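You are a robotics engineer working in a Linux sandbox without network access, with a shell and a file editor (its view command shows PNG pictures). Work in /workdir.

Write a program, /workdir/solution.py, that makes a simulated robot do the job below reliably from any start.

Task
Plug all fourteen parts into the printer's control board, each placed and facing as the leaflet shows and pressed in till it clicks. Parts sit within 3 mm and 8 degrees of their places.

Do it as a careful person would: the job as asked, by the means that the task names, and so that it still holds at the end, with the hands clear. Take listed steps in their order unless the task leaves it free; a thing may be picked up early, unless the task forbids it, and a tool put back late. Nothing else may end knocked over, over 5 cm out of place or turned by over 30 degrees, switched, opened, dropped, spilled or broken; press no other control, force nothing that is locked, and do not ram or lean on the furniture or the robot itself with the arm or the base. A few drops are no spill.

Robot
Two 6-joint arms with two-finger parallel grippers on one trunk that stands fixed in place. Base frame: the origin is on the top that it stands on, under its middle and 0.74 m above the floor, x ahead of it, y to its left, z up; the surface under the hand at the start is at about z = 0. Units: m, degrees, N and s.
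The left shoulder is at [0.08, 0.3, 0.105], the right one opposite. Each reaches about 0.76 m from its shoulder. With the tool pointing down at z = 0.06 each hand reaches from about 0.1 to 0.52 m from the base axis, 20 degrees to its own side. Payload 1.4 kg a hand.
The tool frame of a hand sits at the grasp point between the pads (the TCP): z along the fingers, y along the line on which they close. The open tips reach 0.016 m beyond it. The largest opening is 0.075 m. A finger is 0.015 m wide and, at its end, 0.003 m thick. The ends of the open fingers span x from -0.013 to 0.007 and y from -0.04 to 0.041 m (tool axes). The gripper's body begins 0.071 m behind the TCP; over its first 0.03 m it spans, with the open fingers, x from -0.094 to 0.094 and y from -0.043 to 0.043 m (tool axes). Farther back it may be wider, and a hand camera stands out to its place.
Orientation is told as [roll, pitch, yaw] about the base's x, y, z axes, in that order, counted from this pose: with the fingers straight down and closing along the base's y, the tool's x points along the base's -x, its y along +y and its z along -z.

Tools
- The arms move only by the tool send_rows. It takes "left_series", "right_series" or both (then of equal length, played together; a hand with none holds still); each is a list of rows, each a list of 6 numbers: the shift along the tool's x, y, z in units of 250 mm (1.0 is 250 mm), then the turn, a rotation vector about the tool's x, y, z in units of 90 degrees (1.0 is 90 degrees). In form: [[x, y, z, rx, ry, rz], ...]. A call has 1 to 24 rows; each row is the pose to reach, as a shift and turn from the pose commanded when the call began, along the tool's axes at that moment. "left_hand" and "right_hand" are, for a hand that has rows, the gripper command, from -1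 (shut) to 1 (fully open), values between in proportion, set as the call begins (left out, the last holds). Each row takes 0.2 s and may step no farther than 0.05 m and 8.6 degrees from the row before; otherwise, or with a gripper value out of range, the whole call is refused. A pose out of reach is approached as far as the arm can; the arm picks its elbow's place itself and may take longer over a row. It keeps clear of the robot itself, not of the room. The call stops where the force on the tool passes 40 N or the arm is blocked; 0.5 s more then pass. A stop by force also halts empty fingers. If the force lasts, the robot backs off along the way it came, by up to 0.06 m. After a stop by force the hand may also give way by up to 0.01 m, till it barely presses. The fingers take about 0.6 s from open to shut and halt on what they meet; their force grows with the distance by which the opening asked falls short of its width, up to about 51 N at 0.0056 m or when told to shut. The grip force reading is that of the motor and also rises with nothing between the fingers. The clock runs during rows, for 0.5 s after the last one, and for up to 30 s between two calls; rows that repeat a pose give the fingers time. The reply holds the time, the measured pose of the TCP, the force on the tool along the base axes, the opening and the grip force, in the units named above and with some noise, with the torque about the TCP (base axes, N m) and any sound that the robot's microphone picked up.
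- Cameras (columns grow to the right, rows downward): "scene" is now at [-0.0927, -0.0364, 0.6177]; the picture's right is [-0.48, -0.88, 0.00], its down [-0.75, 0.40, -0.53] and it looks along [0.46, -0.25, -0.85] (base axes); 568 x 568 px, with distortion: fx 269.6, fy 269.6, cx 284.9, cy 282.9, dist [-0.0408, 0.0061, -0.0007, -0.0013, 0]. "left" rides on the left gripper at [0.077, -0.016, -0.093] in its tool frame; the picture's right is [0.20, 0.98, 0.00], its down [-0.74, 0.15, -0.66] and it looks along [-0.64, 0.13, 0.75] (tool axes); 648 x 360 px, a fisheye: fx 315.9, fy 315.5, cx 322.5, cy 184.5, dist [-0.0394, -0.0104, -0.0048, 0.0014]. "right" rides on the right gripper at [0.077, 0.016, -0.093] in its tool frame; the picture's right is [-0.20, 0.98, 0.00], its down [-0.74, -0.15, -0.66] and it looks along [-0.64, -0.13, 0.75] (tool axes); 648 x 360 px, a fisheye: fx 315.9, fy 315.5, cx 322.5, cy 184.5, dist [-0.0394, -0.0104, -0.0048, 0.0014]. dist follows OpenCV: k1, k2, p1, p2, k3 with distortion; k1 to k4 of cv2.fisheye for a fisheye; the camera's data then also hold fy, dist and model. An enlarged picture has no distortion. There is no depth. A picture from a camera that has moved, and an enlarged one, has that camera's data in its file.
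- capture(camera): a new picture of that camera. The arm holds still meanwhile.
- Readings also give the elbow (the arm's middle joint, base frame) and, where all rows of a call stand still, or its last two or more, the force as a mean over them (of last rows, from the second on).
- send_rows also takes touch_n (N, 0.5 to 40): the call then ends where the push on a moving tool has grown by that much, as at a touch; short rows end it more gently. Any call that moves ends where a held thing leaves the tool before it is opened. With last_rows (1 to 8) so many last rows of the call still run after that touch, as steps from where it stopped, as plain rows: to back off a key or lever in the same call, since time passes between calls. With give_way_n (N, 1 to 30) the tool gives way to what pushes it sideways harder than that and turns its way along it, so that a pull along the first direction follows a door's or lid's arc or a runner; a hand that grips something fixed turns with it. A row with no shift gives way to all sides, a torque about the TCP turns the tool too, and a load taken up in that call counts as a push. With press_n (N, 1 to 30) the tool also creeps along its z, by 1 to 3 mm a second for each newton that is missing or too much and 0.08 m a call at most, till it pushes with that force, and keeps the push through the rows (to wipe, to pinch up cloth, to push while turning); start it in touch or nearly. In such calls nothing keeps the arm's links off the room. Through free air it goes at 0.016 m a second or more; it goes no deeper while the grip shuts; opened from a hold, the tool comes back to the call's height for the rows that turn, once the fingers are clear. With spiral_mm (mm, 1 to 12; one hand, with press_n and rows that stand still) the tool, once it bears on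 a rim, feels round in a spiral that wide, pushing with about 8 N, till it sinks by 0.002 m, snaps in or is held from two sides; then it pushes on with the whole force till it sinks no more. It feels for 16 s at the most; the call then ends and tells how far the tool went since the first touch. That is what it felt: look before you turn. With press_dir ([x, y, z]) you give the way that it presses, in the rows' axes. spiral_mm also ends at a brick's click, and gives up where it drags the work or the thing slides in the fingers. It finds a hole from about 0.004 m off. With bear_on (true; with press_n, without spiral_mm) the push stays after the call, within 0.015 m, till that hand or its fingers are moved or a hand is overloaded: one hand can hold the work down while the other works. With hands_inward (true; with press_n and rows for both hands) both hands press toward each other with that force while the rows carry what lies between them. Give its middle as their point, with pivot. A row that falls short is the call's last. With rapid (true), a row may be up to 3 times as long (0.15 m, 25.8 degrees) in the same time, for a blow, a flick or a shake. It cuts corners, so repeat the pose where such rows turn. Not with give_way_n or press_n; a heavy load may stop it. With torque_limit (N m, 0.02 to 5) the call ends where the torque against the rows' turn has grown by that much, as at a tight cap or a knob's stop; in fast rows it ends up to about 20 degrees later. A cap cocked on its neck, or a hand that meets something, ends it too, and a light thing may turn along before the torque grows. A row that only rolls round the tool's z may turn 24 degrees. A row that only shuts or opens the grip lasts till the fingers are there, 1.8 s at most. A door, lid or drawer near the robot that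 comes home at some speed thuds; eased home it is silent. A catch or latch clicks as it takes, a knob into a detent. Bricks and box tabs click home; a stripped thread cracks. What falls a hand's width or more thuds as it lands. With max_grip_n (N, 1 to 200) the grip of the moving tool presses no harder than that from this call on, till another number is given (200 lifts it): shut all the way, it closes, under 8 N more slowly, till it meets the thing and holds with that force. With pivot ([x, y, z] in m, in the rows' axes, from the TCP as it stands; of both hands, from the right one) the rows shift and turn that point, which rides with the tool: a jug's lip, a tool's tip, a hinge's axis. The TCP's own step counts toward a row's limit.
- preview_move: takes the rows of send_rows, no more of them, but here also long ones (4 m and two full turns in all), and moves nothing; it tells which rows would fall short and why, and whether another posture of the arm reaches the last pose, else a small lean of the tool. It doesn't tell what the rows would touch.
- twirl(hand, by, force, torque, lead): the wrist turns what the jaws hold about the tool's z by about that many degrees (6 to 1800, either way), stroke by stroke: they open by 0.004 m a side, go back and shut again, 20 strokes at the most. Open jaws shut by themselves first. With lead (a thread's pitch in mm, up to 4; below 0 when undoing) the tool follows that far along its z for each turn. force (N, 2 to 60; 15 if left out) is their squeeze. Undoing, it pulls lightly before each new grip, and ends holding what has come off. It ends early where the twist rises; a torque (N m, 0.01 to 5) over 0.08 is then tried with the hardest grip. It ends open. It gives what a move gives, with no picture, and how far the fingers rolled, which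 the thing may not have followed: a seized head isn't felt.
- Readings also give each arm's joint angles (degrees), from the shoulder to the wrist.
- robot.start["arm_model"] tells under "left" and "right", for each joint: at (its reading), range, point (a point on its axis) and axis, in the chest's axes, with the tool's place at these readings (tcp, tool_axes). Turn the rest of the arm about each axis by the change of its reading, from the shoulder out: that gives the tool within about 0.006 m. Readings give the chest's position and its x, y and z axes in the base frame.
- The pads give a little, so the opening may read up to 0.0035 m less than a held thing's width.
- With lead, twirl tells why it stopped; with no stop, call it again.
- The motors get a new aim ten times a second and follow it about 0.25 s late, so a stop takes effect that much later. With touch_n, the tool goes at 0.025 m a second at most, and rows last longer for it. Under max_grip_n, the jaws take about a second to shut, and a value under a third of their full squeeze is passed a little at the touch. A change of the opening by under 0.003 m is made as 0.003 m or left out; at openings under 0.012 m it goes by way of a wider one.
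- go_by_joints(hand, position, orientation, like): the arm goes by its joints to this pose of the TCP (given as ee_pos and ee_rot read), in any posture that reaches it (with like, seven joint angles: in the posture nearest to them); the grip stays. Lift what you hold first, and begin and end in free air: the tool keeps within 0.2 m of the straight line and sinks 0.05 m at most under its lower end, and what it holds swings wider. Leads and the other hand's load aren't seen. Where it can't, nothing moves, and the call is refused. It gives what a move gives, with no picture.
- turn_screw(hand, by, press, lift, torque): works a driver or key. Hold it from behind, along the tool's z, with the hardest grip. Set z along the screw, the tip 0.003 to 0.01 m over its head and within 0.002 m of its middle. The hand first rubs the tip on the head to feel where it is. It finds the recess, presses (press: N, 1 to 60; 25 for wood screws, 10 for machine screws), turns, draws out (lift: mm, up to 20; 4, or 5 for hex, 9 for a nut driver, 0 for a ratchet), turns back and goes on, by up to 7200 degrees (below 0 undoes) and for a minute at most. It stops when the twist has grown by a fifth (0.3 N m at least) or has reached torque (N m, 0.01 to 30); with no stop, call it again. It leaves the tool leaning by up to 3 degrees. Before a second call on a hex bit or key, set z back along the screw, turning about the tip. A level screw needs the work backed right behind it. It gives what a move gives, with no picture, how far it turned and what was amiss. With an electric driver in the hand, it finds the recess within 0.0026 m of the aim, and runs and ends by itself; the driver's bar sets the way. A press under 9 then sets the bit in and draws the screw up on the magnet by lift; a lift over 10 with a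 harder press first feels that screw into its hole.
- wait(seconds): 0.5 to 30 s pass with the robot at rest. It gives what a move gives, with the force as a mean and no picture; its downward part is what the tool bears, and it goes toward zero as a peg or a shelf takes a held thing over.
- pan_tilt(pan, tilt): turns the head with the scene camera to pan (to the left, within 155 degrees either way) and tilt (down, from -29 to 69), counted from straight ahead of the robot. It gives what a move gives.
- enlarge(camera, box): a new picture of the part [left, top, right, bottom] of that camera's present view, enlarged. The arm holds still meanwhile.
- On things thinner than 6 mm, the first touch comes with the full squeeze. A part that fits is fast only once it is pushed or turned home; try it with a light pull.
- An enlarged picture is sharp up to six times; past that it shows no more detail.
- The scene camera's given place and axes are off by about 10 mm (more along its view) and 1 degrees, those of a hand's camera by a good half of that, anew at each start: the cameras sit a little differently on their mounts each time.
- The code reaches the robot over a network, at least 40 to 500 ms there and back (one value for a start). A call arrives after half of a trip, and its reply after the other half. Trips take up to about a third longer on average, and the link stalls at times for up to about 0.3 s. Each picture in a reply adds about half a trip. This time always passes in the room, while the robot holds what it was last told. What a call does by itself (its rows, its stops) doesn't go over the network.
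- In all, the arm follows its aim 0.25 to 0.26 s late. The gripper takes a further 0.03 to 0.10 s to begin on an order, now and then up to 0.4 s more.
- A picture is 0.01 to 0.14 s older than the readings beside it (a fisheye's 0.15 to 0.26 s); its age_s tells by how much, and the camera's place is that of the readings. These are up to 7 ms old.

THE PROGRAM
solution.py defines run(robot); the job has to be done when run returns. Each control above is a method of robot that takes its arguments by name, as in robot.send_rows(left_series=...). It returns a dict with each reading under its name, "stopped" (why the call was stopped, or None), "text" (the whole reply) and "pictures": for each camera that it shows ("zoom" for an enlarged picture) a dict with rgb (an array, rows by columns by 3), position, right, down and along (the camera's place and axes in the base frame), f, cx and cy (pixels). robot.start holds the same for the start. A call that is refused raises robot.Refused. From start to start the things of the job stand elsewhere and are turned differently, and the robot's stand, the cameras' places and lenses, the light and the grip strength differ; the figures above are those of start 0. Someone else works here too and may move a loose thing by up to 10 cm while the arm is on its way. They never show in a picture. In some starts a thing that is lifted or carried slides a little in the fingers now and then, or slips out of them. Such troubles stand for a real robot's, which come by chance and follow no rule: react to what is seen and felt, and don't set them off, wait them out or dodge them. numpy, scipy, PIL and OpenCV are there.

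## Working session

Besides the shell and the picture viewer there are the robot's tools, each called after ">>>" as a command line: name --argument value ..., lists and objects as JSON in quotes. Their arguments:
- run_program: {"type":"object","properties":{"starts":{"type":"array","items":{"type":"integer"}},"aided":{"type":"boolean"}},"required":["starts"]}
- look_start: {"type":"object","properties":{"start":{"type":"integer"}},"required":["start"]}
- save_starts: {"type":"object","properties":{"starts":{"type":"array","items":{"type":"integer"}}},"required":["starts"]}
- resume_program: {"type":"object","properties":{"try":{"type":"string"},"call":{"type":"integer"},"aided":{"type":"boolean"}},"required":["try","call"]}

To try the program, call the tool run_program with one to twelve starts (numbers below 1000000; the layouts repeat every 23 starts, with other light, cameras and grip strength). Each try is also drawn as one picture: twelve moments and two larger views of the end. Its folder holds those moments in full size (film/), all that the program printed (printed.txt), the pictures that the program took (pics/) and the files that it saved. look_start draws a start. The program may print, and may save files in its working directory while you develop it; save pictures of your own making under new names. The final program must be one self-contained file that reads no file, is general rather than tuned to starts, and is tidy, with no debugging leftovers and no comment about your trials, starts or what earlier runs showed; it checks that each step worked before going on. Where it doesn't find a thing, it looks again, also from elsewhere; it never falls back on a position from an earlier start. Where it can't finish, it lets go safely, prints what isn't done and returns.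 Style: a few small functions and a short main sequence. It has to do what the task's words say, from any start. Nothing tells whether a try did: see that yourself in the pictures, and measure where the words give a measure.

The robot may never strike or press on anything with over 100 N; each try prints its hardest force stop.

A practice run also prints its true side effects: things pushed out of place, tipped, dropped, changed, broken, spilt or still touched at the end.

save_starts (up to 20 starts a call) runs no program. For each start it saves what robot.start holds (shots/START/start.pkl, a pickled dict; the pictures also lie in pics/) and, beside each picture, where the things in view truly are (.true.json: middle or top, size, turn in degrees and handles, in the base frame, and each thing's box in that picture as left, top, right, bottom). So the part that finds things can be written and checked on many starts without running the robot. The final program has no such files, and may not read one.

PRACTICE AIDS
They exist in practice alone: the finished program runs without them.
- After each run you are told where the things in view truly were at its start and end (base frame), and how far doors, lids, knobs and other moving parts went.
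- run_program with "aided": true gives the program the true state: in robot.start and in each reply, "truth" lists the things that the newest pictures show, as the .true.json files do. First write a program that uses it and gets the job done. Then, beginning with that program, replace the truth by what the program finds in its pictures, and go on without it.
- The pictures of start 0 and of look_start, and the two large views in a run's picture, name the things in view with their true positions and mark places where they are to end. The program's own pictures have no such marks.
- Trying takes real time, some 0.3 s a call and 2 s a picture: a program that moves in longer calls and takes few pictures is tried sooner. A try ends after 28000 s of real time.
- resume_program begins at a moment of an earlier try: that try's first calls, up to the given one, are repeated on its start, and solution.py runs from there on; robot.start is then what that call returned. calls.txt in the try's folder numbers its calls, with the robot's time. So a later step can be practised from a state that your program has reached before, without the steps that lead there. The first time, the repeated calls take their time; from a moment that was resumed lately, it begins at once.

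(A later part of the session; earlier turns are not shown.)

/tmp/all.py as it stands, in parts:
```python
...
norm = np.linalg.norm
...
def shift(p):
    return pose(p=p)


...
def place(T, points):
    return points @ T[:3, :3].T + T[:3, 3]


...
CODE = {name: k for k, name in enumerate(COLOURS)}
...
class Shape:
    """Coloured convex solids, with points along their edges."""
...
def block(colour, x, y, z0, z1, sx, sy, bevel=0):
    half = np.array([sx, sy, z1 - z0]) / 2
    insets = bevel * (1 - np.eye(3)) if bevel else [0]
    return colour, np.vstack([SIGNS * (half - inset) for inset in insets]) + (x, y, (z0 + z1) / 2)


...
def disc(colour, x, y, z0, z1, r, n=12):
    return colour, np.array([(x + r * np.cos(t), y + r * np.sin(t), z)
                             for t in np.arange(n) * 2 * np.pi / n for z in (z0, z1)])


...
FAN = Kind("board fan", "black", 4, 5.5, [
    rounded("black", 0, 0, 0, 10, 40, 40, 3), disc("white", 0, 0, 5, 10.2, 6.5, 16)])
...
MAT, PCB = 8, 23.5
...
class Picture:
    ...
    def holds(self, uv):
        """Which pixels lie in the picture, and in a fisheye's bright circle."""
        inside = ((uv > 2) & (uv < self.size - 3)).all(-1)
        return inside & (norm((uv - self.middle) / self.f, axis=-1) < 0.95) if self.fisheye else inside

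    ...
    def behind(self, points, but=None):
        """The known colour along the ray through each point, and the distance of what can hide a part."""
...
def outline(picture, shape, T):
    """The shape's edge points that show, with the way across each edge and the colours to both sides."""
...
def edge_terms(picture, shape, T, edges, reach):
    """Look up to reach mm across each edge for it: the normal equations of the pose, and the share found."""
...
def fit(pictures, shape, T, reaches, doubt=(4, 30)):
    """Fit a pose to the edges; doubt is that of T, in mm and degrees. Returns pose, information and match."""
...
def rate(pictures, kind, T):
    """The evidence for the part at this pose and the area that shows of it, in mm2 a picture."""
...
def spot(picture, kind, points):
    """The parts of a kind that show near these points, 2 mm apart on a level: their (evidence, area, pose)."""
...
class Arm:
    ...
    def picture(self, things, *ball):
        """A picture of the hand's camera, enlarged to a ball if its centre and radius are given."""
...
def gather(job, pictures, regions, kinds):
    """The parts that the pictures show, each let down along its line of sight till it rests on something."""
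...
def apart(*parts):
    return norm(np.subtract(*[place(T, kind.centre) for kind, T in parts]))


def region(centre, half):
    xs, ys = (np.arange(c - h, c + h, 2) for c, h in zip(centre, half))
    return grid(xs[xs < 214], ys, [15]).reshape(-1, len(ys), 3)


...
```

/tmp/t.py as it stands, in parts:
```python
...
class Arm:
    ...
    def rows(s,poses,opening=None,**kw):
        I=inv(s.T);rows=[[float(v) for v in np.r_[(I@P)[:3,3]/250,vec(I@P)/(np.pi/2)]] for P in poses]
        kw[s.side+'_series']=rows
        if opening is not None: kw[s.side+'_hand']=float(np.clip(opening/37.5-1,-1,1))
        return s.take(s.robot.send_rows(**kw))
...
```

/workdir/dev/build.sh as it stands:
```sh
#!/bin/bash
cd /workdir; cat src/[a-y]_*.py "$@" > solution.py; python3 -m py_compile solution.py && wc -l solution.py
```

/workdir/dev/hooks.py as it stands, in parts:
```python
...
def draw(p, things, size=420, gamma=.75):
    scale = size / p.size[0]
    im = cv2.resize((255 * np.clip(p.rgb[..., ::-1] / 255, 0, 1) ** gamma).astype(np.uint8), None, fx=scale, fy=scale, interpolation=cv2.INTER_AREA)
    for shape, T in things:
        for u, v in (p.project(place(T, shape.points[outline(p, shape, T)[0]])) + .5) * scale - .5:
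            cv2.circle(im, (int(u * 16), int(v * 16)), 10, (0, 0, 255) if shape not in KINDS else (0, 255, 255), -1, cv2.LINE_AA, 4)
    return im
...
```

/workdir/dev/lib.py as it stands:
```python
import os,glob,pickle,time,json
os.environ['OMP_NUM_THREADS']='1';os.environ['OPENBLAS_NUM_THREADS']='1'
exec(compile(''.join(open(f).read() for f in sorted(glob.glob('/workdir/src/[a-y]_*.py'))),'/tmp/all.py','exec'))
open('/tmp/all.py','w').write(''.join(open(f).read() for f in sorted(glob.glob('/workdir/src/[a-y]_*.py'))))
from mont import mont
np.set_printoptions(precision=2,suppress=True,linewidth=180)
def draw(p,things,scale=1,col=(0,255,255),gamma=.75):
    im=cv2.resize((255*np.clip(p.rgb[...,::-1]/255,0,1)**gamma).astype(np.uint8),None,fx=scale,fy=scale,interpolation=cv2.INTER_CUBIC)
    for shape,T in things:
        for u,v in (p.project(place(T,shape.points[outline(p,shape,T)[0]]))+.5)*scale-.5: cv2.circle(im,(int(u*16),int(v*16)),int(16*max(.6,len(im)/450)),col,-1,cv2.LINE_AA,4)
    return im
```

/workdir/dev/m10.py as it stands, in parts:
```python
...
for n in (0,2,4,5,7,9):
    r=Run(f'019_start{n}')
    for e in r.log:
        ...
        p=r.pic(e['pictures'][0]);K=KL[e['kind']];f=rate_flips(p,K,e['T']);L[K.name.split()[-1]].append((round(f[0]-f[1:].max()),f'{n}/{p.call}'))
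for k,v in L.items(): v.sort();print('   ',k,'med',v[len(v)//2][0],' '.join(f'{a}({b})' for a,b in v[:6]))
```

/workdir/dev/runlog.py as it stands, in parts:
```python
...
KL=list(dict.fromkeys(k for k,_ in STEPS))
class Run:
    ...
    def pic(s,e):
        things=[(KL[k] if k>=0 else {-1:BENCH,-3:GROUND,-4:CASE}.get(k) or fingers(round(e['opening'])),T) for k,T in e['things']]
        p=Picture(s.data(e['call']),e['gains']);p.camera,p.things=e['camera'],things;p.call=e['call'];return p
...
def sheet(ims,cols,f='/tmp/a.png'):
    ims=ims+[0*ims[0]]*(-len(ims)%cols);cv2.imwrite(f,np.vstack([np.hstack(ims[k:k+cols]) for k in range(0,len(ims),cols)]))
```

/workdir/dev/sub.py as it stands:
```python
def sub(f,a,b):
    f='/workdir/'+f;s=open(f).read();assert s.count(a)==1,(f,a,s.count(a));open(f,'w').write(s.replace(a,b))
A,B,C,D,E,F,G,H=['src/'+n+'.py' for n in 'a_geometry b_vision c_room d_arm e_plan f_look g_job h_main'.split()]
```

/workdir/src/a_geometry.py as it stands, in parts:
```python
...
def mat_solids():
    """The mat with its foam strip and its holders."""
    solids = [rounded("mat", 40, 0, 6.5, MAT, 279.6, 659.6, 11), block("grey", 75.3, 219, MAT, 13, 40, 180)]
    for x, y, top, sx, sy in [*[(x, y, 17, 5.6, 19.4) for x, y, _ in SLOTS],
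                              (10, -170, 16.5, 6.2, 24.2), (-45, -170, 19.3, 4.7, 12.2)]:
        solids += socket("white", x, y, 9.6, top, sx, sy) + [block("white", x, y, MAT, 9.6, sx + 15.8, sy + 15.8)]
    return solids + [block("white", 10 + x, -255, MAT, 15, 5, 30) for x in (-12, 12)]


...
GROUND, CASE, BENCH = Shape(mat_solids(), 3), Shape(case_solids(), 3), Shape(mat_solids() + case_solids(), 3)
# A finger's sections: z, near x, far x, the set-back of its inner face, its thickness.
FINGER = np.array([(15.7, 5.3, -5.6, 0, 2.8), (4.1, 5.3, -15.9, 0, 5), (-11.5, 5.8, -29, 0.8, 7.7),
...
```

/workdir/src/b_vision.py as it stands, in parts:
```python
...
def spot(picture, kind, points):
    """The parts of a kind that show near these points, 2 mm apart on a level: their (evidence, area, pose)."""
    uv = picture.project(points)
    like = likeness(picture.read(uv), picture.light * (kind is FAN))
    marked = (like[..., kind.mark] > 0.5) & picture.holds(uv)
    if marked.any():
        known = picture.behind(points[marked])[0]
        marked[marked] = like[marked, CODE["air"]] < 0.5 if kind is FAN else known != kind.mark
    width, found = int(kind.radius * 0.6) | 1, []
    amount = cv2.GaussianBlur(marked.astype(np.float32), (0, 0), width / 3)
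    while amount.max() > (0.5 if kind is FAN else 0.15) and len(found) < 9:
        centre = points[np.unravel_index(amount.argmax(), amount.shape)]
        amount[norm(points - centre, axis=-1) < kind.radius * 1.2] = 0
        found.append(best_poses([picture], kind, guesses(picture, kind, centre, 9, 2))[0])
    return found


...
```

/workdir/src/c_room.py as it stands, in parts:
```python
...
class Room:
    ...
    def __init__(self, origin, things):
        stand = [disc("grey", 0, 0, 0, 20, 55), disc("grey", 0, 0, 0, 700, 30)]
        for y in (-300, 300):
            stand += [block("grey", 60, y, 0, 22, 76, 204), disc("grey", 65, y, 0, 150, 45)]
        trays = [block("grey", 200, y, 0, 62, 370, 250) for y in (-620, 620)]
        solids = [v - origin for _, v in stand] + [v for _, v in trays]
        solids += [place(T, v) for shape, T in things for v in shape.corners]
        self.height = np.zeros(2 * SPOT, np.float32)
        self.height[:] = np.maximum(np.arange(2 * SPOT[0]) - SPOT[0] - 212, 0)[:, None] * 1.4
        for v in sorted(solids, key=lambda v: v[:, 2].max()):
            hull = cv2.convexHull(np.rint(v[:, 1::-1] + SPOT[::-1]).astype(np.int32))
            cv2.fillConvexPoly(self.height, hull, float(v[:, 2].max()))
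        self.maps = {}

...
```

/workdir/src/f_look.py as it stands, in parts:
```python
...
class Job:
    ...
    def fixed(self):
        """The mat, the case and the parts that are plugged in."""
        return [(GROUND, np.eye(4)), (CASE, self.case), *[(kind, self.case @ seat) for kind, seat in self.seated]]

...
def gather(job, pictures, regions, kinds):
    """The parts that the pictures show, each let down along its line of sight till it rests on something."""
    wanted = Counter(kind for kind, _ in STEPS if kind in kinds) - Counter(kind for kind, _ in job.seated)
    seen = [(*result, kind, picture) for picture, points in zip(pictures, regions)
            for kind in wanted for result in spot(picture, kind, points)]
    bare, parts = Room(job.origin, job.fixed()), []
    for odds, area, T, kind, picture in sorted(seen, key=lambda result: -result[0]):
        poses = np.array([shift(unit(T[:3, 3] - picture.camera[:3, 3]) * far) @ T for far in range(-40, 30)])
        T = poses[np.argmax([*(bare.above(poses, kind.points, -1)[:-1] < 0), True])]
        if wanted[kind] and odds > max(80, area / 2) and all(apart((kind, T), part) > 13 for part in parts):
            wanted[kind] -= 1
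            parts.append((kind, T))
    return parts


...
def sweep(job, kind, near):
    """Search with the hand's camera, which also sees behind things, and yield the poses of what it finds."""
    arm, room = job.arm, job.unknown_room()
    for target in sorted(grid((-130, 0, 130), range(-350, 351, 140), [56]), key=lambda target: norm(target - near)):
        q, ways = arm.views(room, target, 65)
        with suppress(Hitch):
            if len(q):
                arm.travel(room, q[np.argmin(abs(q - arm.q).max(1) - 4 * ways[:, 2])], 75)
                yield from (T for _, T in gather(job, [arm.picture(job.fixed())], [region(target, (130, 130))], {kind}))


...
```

```bash
cd /workdir/dev && cat > m11.py <<'E'
from runlog import *
r=Run('019_start7');ims=[]
class J: pass
for e in r.log:
    if e['what']!='gather' or len(e['pictures'])!=1: continue
    p=r.pic(e['pictures'][0]);job=J();job.origin=e['origin'];job.seated=[];job.fixed=lambda:[t for t in p.things[1:]]
    c=p.camera;tgt=(p.things[0][1]@np.array([0,0,65,1]))[:3];t0=time.time()
    parts=gather(job,[p],[region(tgt,(130,130))],{FAN});print(p.call,tgt,[(place(T,FAN.centre),T[2,2].round(2)) for k,T in parts],'%.1fs'%(time.time()-t0),[(round(o),round(a)) for o,a,T in spot(p,FAN,region(tgt,(130,130)))])
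    ims.append(cv2.resize(draw(p,parts),(432,240)))
print(len(ims));sheet(ims[:16],4)
E
python3 m11.py | cut -c1-200
```

```text
772 [  -1.99 -211.8    56.49] [(array([   9.06, -255.68,   16.91]), np.float64(0.99))] 1.9s [(21, 227), (4111, 1671), (0, 0), (627, 272), (2675, 1368)]
807 [  -0.93 -206.8    53.46] [(array([  74.9 , -188.65,   12.65]), np.float64(-1.0))] 1.1s [(123, 279), (4494, 1642), (0, 0), (331, 238), (0, 0)]
898 [-132.44 -211.36   56.91] [(array([-145.51, -197.43,   10.37]), np.float64(-0.97))] 1.0s [(157, 65), (52, 25), (248, 148), (2963, 1661), (62, 35)]
900 [-131.17  -73.42   56.65] [(array([-217.77,   43.74,   52.76]), np.float64(-0.64))] 2.0s [(4639, 1681), (4645, 1692), (787, 307), (38, 25), (4669, 1681), (656, 373), (4189, 1680), (3449, 1560), (3
902 [  -3.41 -206.13   51.62] [] 0.9s [(13, 12), (57, 60), (20, 119), (66, 64)]
904 [-129.41 -350.49   54.75] [(array([-270.79, -217.72,   20.49]), np.float64(0.26))] 1.4s [(0, 0), (123, 61), (19, 13), (228, 86), (124, 59), (50, 29), (-17, 173), (0, 0)]
906 [ -3.16 -69.98  51.18] [(array([-144.2 , -196.78,    7.26]), np.float64(-0.99))] 1.3s [(29, 56), (103, 57), (103, 76), (3291, 1353), (42, 60), (1090, 795)]
908 [  -2.   -349.7    57.35] [(array([-126.06, -214.83,   24.38]), np.float64(0.13))] 1.7s [(82, 52), (22, 8), (0, 0), (100, 56), (584, 287), (0, 0), (93, 112), (13, 6), (0, 0)]
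910 [ 128.16 -211.48   55.96] [(array([ 106.  , -298.89,   34.16]), np.float64(-0.0))] 1.0s [(88, 54), (3, 7), (139, 56), (3, 2), (0, 0)]
912 [127.66 -71.02  55.25] [(array([  20.87, -160.14,   37.05]), np.float64(-0.42))] 1.6s [(131, 137), (128, 66), (52, 108), (191, 231), (217, 198), (841, 561)]
914 [-1.63 69.68 53.95] [(array([40.04, 17.32, 46.56]), np.float64(-0.61))] 1.8s [(33, 37), (227, 163), (7, 9), (610, 745), (389, 447), (394, 688)]
917 [ 129.28 -348.57   55.72] [(array([  85.23, -477.13,   29.56]), np.float64(-0.56))] 0.8s [(15, 22), (711, 780), (14, 19), (352, 599)]
919 [127.6   66.44  52.41] [(array([86.55, -8.27, 33.31]), np.float64(-0.14))] 2.2s [(64, 123), (116, 62), (-17, 210), (216, 172), (396, 463), (1890, 945), (1978, 1137), (501, 478)]
921 [-129.11  210.9    55.21] [(array([-87.5 ,  98.84,  33.73]), np.float64(-0.4))] 2.2s [(2385, 866), (346, 180), (2069, 879), (1637, 844), (139, 77), (2753, 1455), (2602, 1244), (2591, 1292), (3, 16
923 [ -1.6  209.71  55.56] [(array([ 72.21, 198.03,  24.31]), np.float64(-0.96))] 2.3s [(143, 69), (958, 472), (43, 22), (1790, 855), (3587, 1479), (146, 161), (2180, 1625), (450, 211), (1900, 963)]
925 [129.87 207.01  55.26] [(array([55.02, 85.61, 50.78]), np.float64(0.0))] 1.6s [(0, 2), (206, 114), (51, 31), (215, 122), (257, 332), (7, 10), (163, 226)]
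927 [-131.68  347.39   54.16] [(array([-240.02,  345.48,   48.93]), np.float64(-0.71))] 1.1s [(154, 60), (4272, 1667), (0, 0), (168, 207), (4, 27), (4122, 1635)]
929 [ -1.18 349.41  55.6 ] [(array([ 70.3 , 214.74,  26.63]), np.float64(-0.9))] 2.1s [(3684, 1401), (4522, 1650), (383, 202), (1084, 766), (4574, 1666), (112, 90), (1677, 673), (4246, 1571), (116, 10
931 [130.18 349.57  56.36] [(array([ 93.69, 233.52,  37.52]), np.float64(-0.5))] 1.3s [(1049, 448), (615, 705), (657, 724), (1, 2), (1560, 715), (970, 1062)]
1237 [ -1.02 -66.83  58.3 ] [(array([-136.41, -195.03,   18.91]), np.float64(-0.68))] 1.2s [(0, 0), (3, 74), (762, 315), (937, 834), (9, 9), (130, 209)]
1239 [-1.77 67.14 53.78] [(array([  6.54, -50.38,  40.56]), np.float64(-0.9))] 2.6s [(70, 199), (5, 3), (210, 509), (246, 320), (309, 394), (234, 417), (0, 0), (951, 1050), (574, 1173)]
1241 [-130.25  -71.39   55.45] [(array([-228.95,   40.31,   37.17]), np.float64(-0.93))] 2.3s [(4700, 1683), (4569, 1666), (4431, 1675), (3977, 1544), (44, 27), (216, 236), (132, 508), (3913, 1554), (
1243 [126.68 -67.71  54.13] [(array([ 63.72, -88.93,  55.19]), np.float64(-0.21))] 1.6s [(55, 64), (25, 61), (234, 136), (16, 43), (47, 89), (285, 518)]
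1245 [  -0.65 -210.28   55.78] [(array([   2.54, -297.89,   30.88]), np.float64(0.01))] 0.9s [(154, 140), (82, 48), (210, 85), (4, 23)]
1247 [127.6   67.25  52.13] [(array([ 84.49, -27.75,  33.17]), np.float64(-0.37))] 2.3s [(57, 32), (136, 66), (174, 64), (465, 515), (283, 139), (267, 436), (2171, 1385), (2012, 1189)]
1249 [-130.99 -210.23   54.9 ] [(array([-145.82, -196.88,    5.39]), np.float64(-1.0))] 0.9s [(4176, 1667), (195, 71), (63, 35), (459, 373)]
1251 [ 128.   -208.93   54.57] [] 1.0s [(0, 2), (39, 48), (11, 30), (0, 0), (74, 76)]
1254 [  1.27 209.18  55.43] [(array([ 63.93, 124.69,  27.6 ]), np.float64(-0.94))] 2.4s [(163, 109), (497, 199), (8, 5), (2609, 1086), (117, 94), (1336, 945), (2626, 1096), (2451, 1462), (2830, 1248)]
1256 [-132.18  207.86   54.04] [(array([-182.71,  103.65,   46.98]), np.float64(-0.95))] 2.5s [(4544, 1680), (1761, 679), (132, 69), (3771, 1597), (4373, 1673), (1832, 1320), (2769, 1635), (2713, 1306
1259 [   0.96 -347.54   56.23] [(array([ -78.07, -423.61,   23.12]), np.float64(0.3))] 1.4s [(0, 0), (36, 19), (124, 59), (0, 0), (112, 60), (184, 95)]
1262 [129.42 206.24  50.39] [(array([84.57, 78.83, 35.8 ]), np.float64(-0.01))] 2.2s [(1, 2), (64, 25), (12, 8), (193, 127), (212, 257), (25, 16), (146, 214), (1743, 983)]
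1265 [-127.75 -349.09   55.34] [(array([-165.36, -207.63,   11.17]), np.float64(-0.97))] 1.0s [(1795, 846), (154, 62), (202, 176), (0, 0), (879, 504)]
1267 [ 125.66 -348.14   48.9 ] [(array([  67.32, -477.79,   32.33]), np.float64(-0.09))] 1.2s [(6, 6), (239, 392), (2, 2), (129, 106), (0, 0), (2, 1)]
1270 [ -1.02 346.8   49.07] [(array([ 70.68, 212.58,  27.03]), np.float64(-0.87))] 2.2s [(3709, 1372), (4517, 1633), (918, 519), (4525, 1655), (0, 0), (478, 361), (1825, 682), (4422, 1592), (0, 0)]
1272 [-129.1   347.06   51.69] [(array([-238.83,  343.96,   49.64]), np.float64(-0.99))] 1.5s [(157, 60), (15, 19), (4203, 1595), (188, 211), (919, 866), (16, 24)]
1274 [127.83 350.03  59.24] [(array([ 76.28, 295.42,  28.74]), np.float64(-0.88))] 0.8s [(0, 0), (518, 540), (1912, 1111)]
36
```

View /tmp/a.png

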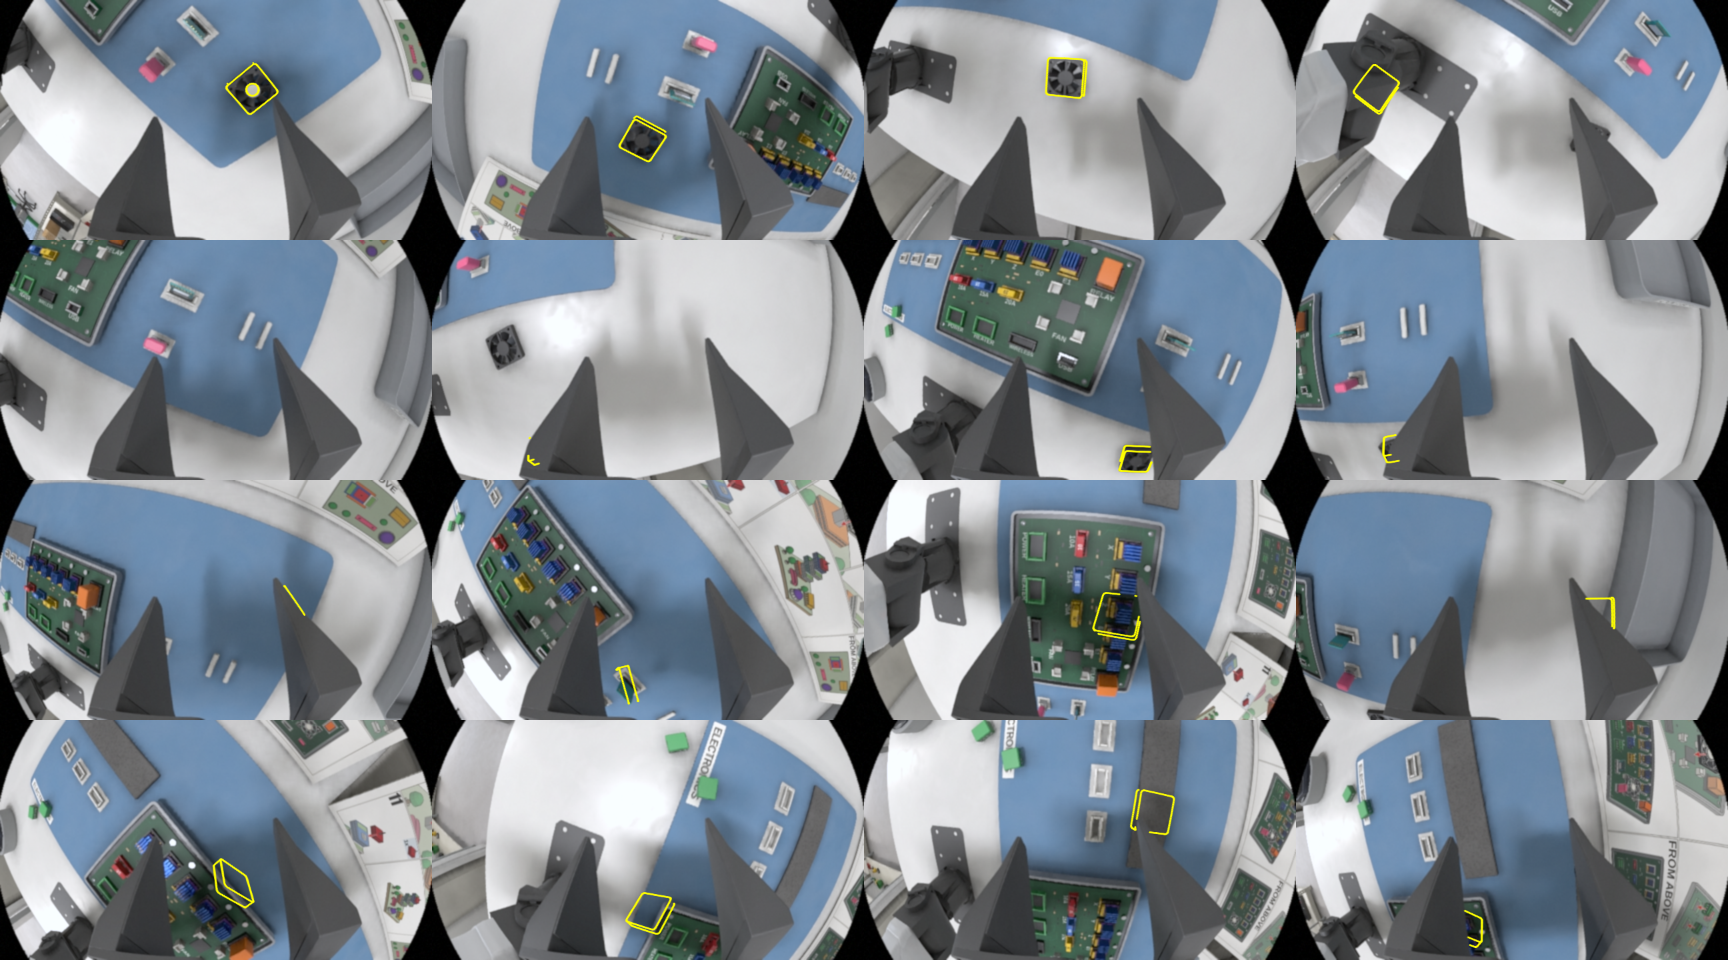

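```bash
cd /workdir/dev && cat > m12.py <<'E'
from runlog import *
r=Run('019_start7');rows=[]
truth=lambda c:(9,-255) if c<790 else (75,-188) if c<850 else (-145,-197)
for e in r.log:
    if e['what']!='gather' or len(e['pictures'])!=1: continue
    p=r.pic(e['pictures'][0]);tgt=(p.things[0][1]@np.array([0,0,65,1]))[:3]
    for o,a,T in spot(p,FAN,region(tgt,(130,130))):
        if o<80: continue
        ed=outline(p,FAN,T);m=edge_terms(p,FAN,T,ed,1.2)[2];c=place(T,FAN.centre)
        rows.append((norm(c[:2]-truth(p.call))<25,round(m,2),round(o),round(a),p.call,c.round().tolist()))
print('true');[print('  ',x[1:]) for x in sorted(rows,reverse=True) if x[0]]
print('false');[print('  ',x[1:]) for x in sorted([x for x in rows if not x[0] and x[3]>500],reverse=True)[:14]]
from collections import defaultdict
L=defaultdict(list)
for n in (0,2,4,5,7,9):
  r=Run(f'019_start{n}')
  for e in r.log:
    if e['what']!='look': continue
    K=KL[e['kind']];ps=[r.pic(p) for p in e['pictures'][:2]];T,_,m=fit(ps,K,e['T'],(1.2,.6,.4));o,a=rate(ps,K,T)
    L[K.name.split()[-1]].append((round(np.mean([edge_terms(p,K,T,outline(p,K,T),1.2)[2] for p in ps]),2),'%d/%d:%.1f'%(n,ps[0].call,o/(a+1))))
for k,v in L.items(): v.sort();print('   ',k,'med',v[len(v)//2][0],' '.join(f'{a}({b})' for a,b in v[:7]))
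E
python3 m12.py | sed 's/np.float64//g' | cut -c1-220
```

```text
true
   (np.float32(0.97), 937, 834, 1237, [-137.0, -196.0, 17.0])
   (np.float32(0.91), 4176, 1667, 1249, [-147.0, -197.0, 3.0])
   (np.float32(0.83), 3977, 1544, 1241, [-148.0, -201.0, -1.0])
   (np.float32(0.77), 2963, 1661, 898, [-147.0, -197.0, 3.0])
   (np.float32(0.74), 3291, 1353, 906, [-142.0, -195.0, 11.0])
   (np.float32(0.65), 787, 307, 900, [-145.0, -195.0, 9.0])
   (np.float32(0.59), 4494, 1642, 807, [76.0, -189.0, 11.0])
   (np.float32(0.45), 656, 373, 900, [-145.0, -182.0, 22.0])
   (np.float32(0.37), 1795, 846, 1265, [-164.0, -213.0, 17.0])
   (np.float32(0.24), 2675, 1368, 772, [6.0, -253.0, 15.0])
   (np.float32(0.21), 4111, 1671, 772, [9.0, -256.0, 15.0])
   (np.float32(0.2), 584, 287, 908, [-127.0, -214.0, 23.0])
false
   (np.float32(0.63), 1912, 1111, 1274, [76.0, 292.0, 16.0])
   (np.float32(0.56), 970, 1062, 931, [78.0, 282.0, 15.0])
   (np.float32(0.56), 518, 540, 1274, [74.0, 265.0, 12.0])
   (np.float32(0.46), 2385, 866, 921, [-202.0, 88.0, 17.0])
   (np.float32(0.43), 285, 518, 1243, [57.0, -94.0, 16.0])
   (np.float32(0.38), 4373, 1673, 1256, [-201.0, 98.0, 18.0])
   (np.float32(0.37), 3587, 1479, 923, [75.0, 196.0, 14.0])
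   (np.float32(0.36), 2626, 1096, 1254, [76.0, 183.0, 13.0])
   (np.float32(0.32), 2451, 1462, 1254, [75.0, 213.0, 15.0])
   (np.float32(0.3), 4122, 1635, 927, [-262.0, 326.0, 17.0])
   (np.float32(0.3), 1560, 715, 931, [88.0, 224.0, 21.0])
   (np.float32(0.3), 841, 561, 912, [3.0, -171.0, 10.0])
   (np.float32(0.3), 610, 745, 914, [45.0, 2.0, 13.0])
   (np.float32(0.26), 1677, 673, 929, [84.0, 308.0, 14.0])
    driver med 0.58 0.019999999552965164(0/351:-2.5) 0.3700000047683716(4/153:1.8) 0.3799999952316284(7/256:1.8) 0.4000000059604645(7/354:1.6) 0.4099999964237213(9/154:2.0) 0.41999998688697815(0/361:1.8) 0.41999998688697
    relay med 0.69 0.5600000023841858(9/347:2.5) 0.5699999928474426(0/405:2.4) 0.5799999833106995(7/401:2.5) 0.5899999737739563(4/366:2.6) 0.6000000238418579(4/333:2.1) 0.6000000238418579(9/312:2.4) 0.6000000238418579(9/
    fuse med 0.66 0.3100000023841858(5/460:1.9) 0.5(0/716:2.2) 0.5099999904632568(0/683:2.0) 0.5099999904632568(5/420:1.9) 0.5199999809265137(0/649:2.0) 0.5299999713897705(9/616:1.4) 0.5400000214576721(0/900:2.2)
    fan med 0.51 0.03999999910593033(7/802:-2.7) 0.07999999821186066(7/894:2.2) 0.09000000357627869(7/793:-2.8) 0.17000000178813934(7/885:2.4) 0.23000000417232513(7/852:2.6) 0.25999999046325684(7/758:1.9) 0.2700000107288
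    block med 0.52 0.3199999928474426(0/1076:2.0) 0.4099999964237213(0/1319:1.7) 0.4099999964237213(7/933:2.2) 0.4300000071525574(4/717:2.4) 0.4300000071525574(7/949:2.4) 0.4399999976158142(7/966:1.9) 0.46000000834465027
    card med 0.62 0.5400000214576721(4/780:1.5) 0.5600000023841858(5/1222:1.1) 0.5799999833106995(0/1409:1.2) 0.5799999833106995(4/804:1.0) 0.5899999737739563(5/1061:1.2) 0.5899999737739563(7/1068:1.2) 0.5899999737739563
    stick med 0.76 0.029999999329447746(7/1102:-2.4) 0.17000000178813934(7/1145:1.0) 0.44999998807907104(7/1129:2.2) 0.6399999856948853(7/1162:1.9) 0.6600000262260437(7/1178:2.0) 0.6800000071525574(0/1459:2.3) 0.68000000
```

```bash
cd /workdir/dev && python3 - <<'E'
from sub import *
sub(A,'block("grey", 75.3, 219, MAT, 13, 40, 180)','block("black", 75.3, 219, MAT, 13, 40, 180)')
sub(A,'''# A finger's sections''','''STAND = Shape([disc("black", 0, 0, 0, 20, 55), disc("black", 0, 0, 0, 700, 30),
               *[block("black", 60, y, 0, 22, 76, 204) for y in (-300, 300)],
               *[disc("black", 65, y, 0, 150, 45) for y in (-300, 300)]], 30)
# A finger's sections''')
sub(C,'''        stand = [disc("grey", 0, 0, 0, 20, 55), disc("grey", 0, 0, 0, 700, 30)]
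        for y in (-300, 300):
            stand += [block("grey", 60, y, 0, 22, 76, 204), disc("grey", 65, y, 0, 150, 45)]
        trays = [block("grey", 200, y, 0, 62, 370, 250) for y in (-620, 620)]
        solids = [v - origin for _, v in stand] + [v for _, v in trays]
        solids += [place(T, v) for shape, T in things for v in shape.corners]
''','''        solids = [place(T, v) for shape, T in [(STAND, shift(-origin)), *things] for v in shape.corners]
        solids += [block("grey", 200, y, 0, 62, 370, 250)[1] for y in (-620, 620)]
''')
sub(B,'''    marked = (like[..., kind.mark] > 0.5) & picture.holds(uv)
    if marked.any():
        known = picture.behind(points[marked])[0]
        marked[marked] = like[marked, CODE["air"]] < 0.5 if kind is FAN else known != kind.mark
''','''    marked = (like[..., kind.mark] > np.maximum(0.5, like[..., CODE["air"]])) & picture.holds(uv)
    if marked.any():
        marked[marked] = picture.behind(points[marked])[0] != kind.mark
''')
sub(F,'''                yield from (T for _, T in gather(job, [arm.picture(job.fixed())], [region(target, (130, 130))], {kind}))
''','''                picture = arm.picture([(STAND, shift(-job.origin)), *job.fixed()])
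                yield from (T for _, T in gather(job, [picture], [region(target, (130, 130))], {kind}))
''')
sub(F,"odds > max(80, area / 2) and","odds > max(700 if kind is FAN else 80, area / 2) and")
E
grep -n "odds > max" ../src/f_look.py | awk '{print length($0)}'
sed -i 's/^    p=r.pic(e\[.pictures.\]\[0\]);job=J()/    p=r.pic(e["pictures"][0]);p.things.append((STAND,shift(-e["origin"])));job=J()/; s/job.fixed=lambda:\[t for t in p.things\[1:\]\]/job.fixed=lambda:p.things[1:-1]/' m11.py
sed -i "s/print(p.call,tgt,.*/print(p.call,[(place(T,FAN.centre).round().tolist(),round(T[2,2],1)) for k,T in parts],end='; ')/" m11.py; python3 m11.py | sed 's/np.float64//g'
```

```text
135
772 [([9.0, -256.0, 16.0], (1.0))]; 807 [([75.0, -189.0, 13.0], (-1.0))]; 898 [([-146.0, -197.0, 10.0], (-1.0))]; 900 []; 902 []; 904 []; 906 [([-144.0, -197.0, 7.0], (-1.0))]; 908 []; 910 []; 912 [([21.0, -160.0, 37.0], (-0.4))]; 914 []; 917 []; 919 [([84.0, -30.0, 33.0], (-0.5))]; 921 [([-88.0, 99.0, 34.0], (-0.4))]; 923 [([55.0, 116.0, 34.0], (-0.5))]; 925 [([83.0, 79.0, 34.0], (0.0))]; 927 []; 929 [([91.0, 261.0, 37.0], (-0.1))]; 931 []; 1237 [([-136.0, -195.0, 19.0], (-0.7))]; 1239 [([-23.0, -19.0, 56.0], (-0.6))]; 1241 [([-146.0, -196.0, 5.0], (-1.0))]; 1243 []; 1245 []; 1247 [([85.0, -28.0, 33.0], (-0.4))]; 1249 [([-146.0, -197.0, 5.0], (-1.0))]; 1251 []; 1254 [([57.0, 114.0, 32.0], (-0.6))]; 1256 [([2.0, 119.0, 32.0], (-0.3))]; 1259 []; 1262 [([85.0, 79.0, 36.0], (-0.0))]; 1265 []; 1267 []; 1270 [([90.0, 260.0, 37.0], (0.2))]; 1272 [([6.0, 286.0, 24.0], (-0.9))]; 1274 []; 36
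```

```bash
cd /workdir/dev && python3 - <<'E'
from sub import *
sub(F,'''        if wanted[kind] and odds > max(700 if kind is FAN else 80, area / 2) and all(apart((kind, T), part) > 13 for part in parts):
''','''        least = max(700 if kind is FAN else 80, area / 2)
        if wanted[kind] and odds > least and all(apart((kind, T), part) > 13 for part in parts):
''')
E
cd /workdir && awk 'length>120{print FILENAME": "FNR": "length}' src/*.py; dev/build.sh dev/hooks.py && mkdir -p old/src_v021 && cp src/*.py old/src_v021/
```

```text
src/b_vision.py: 158: 123
1679 solution.py
```

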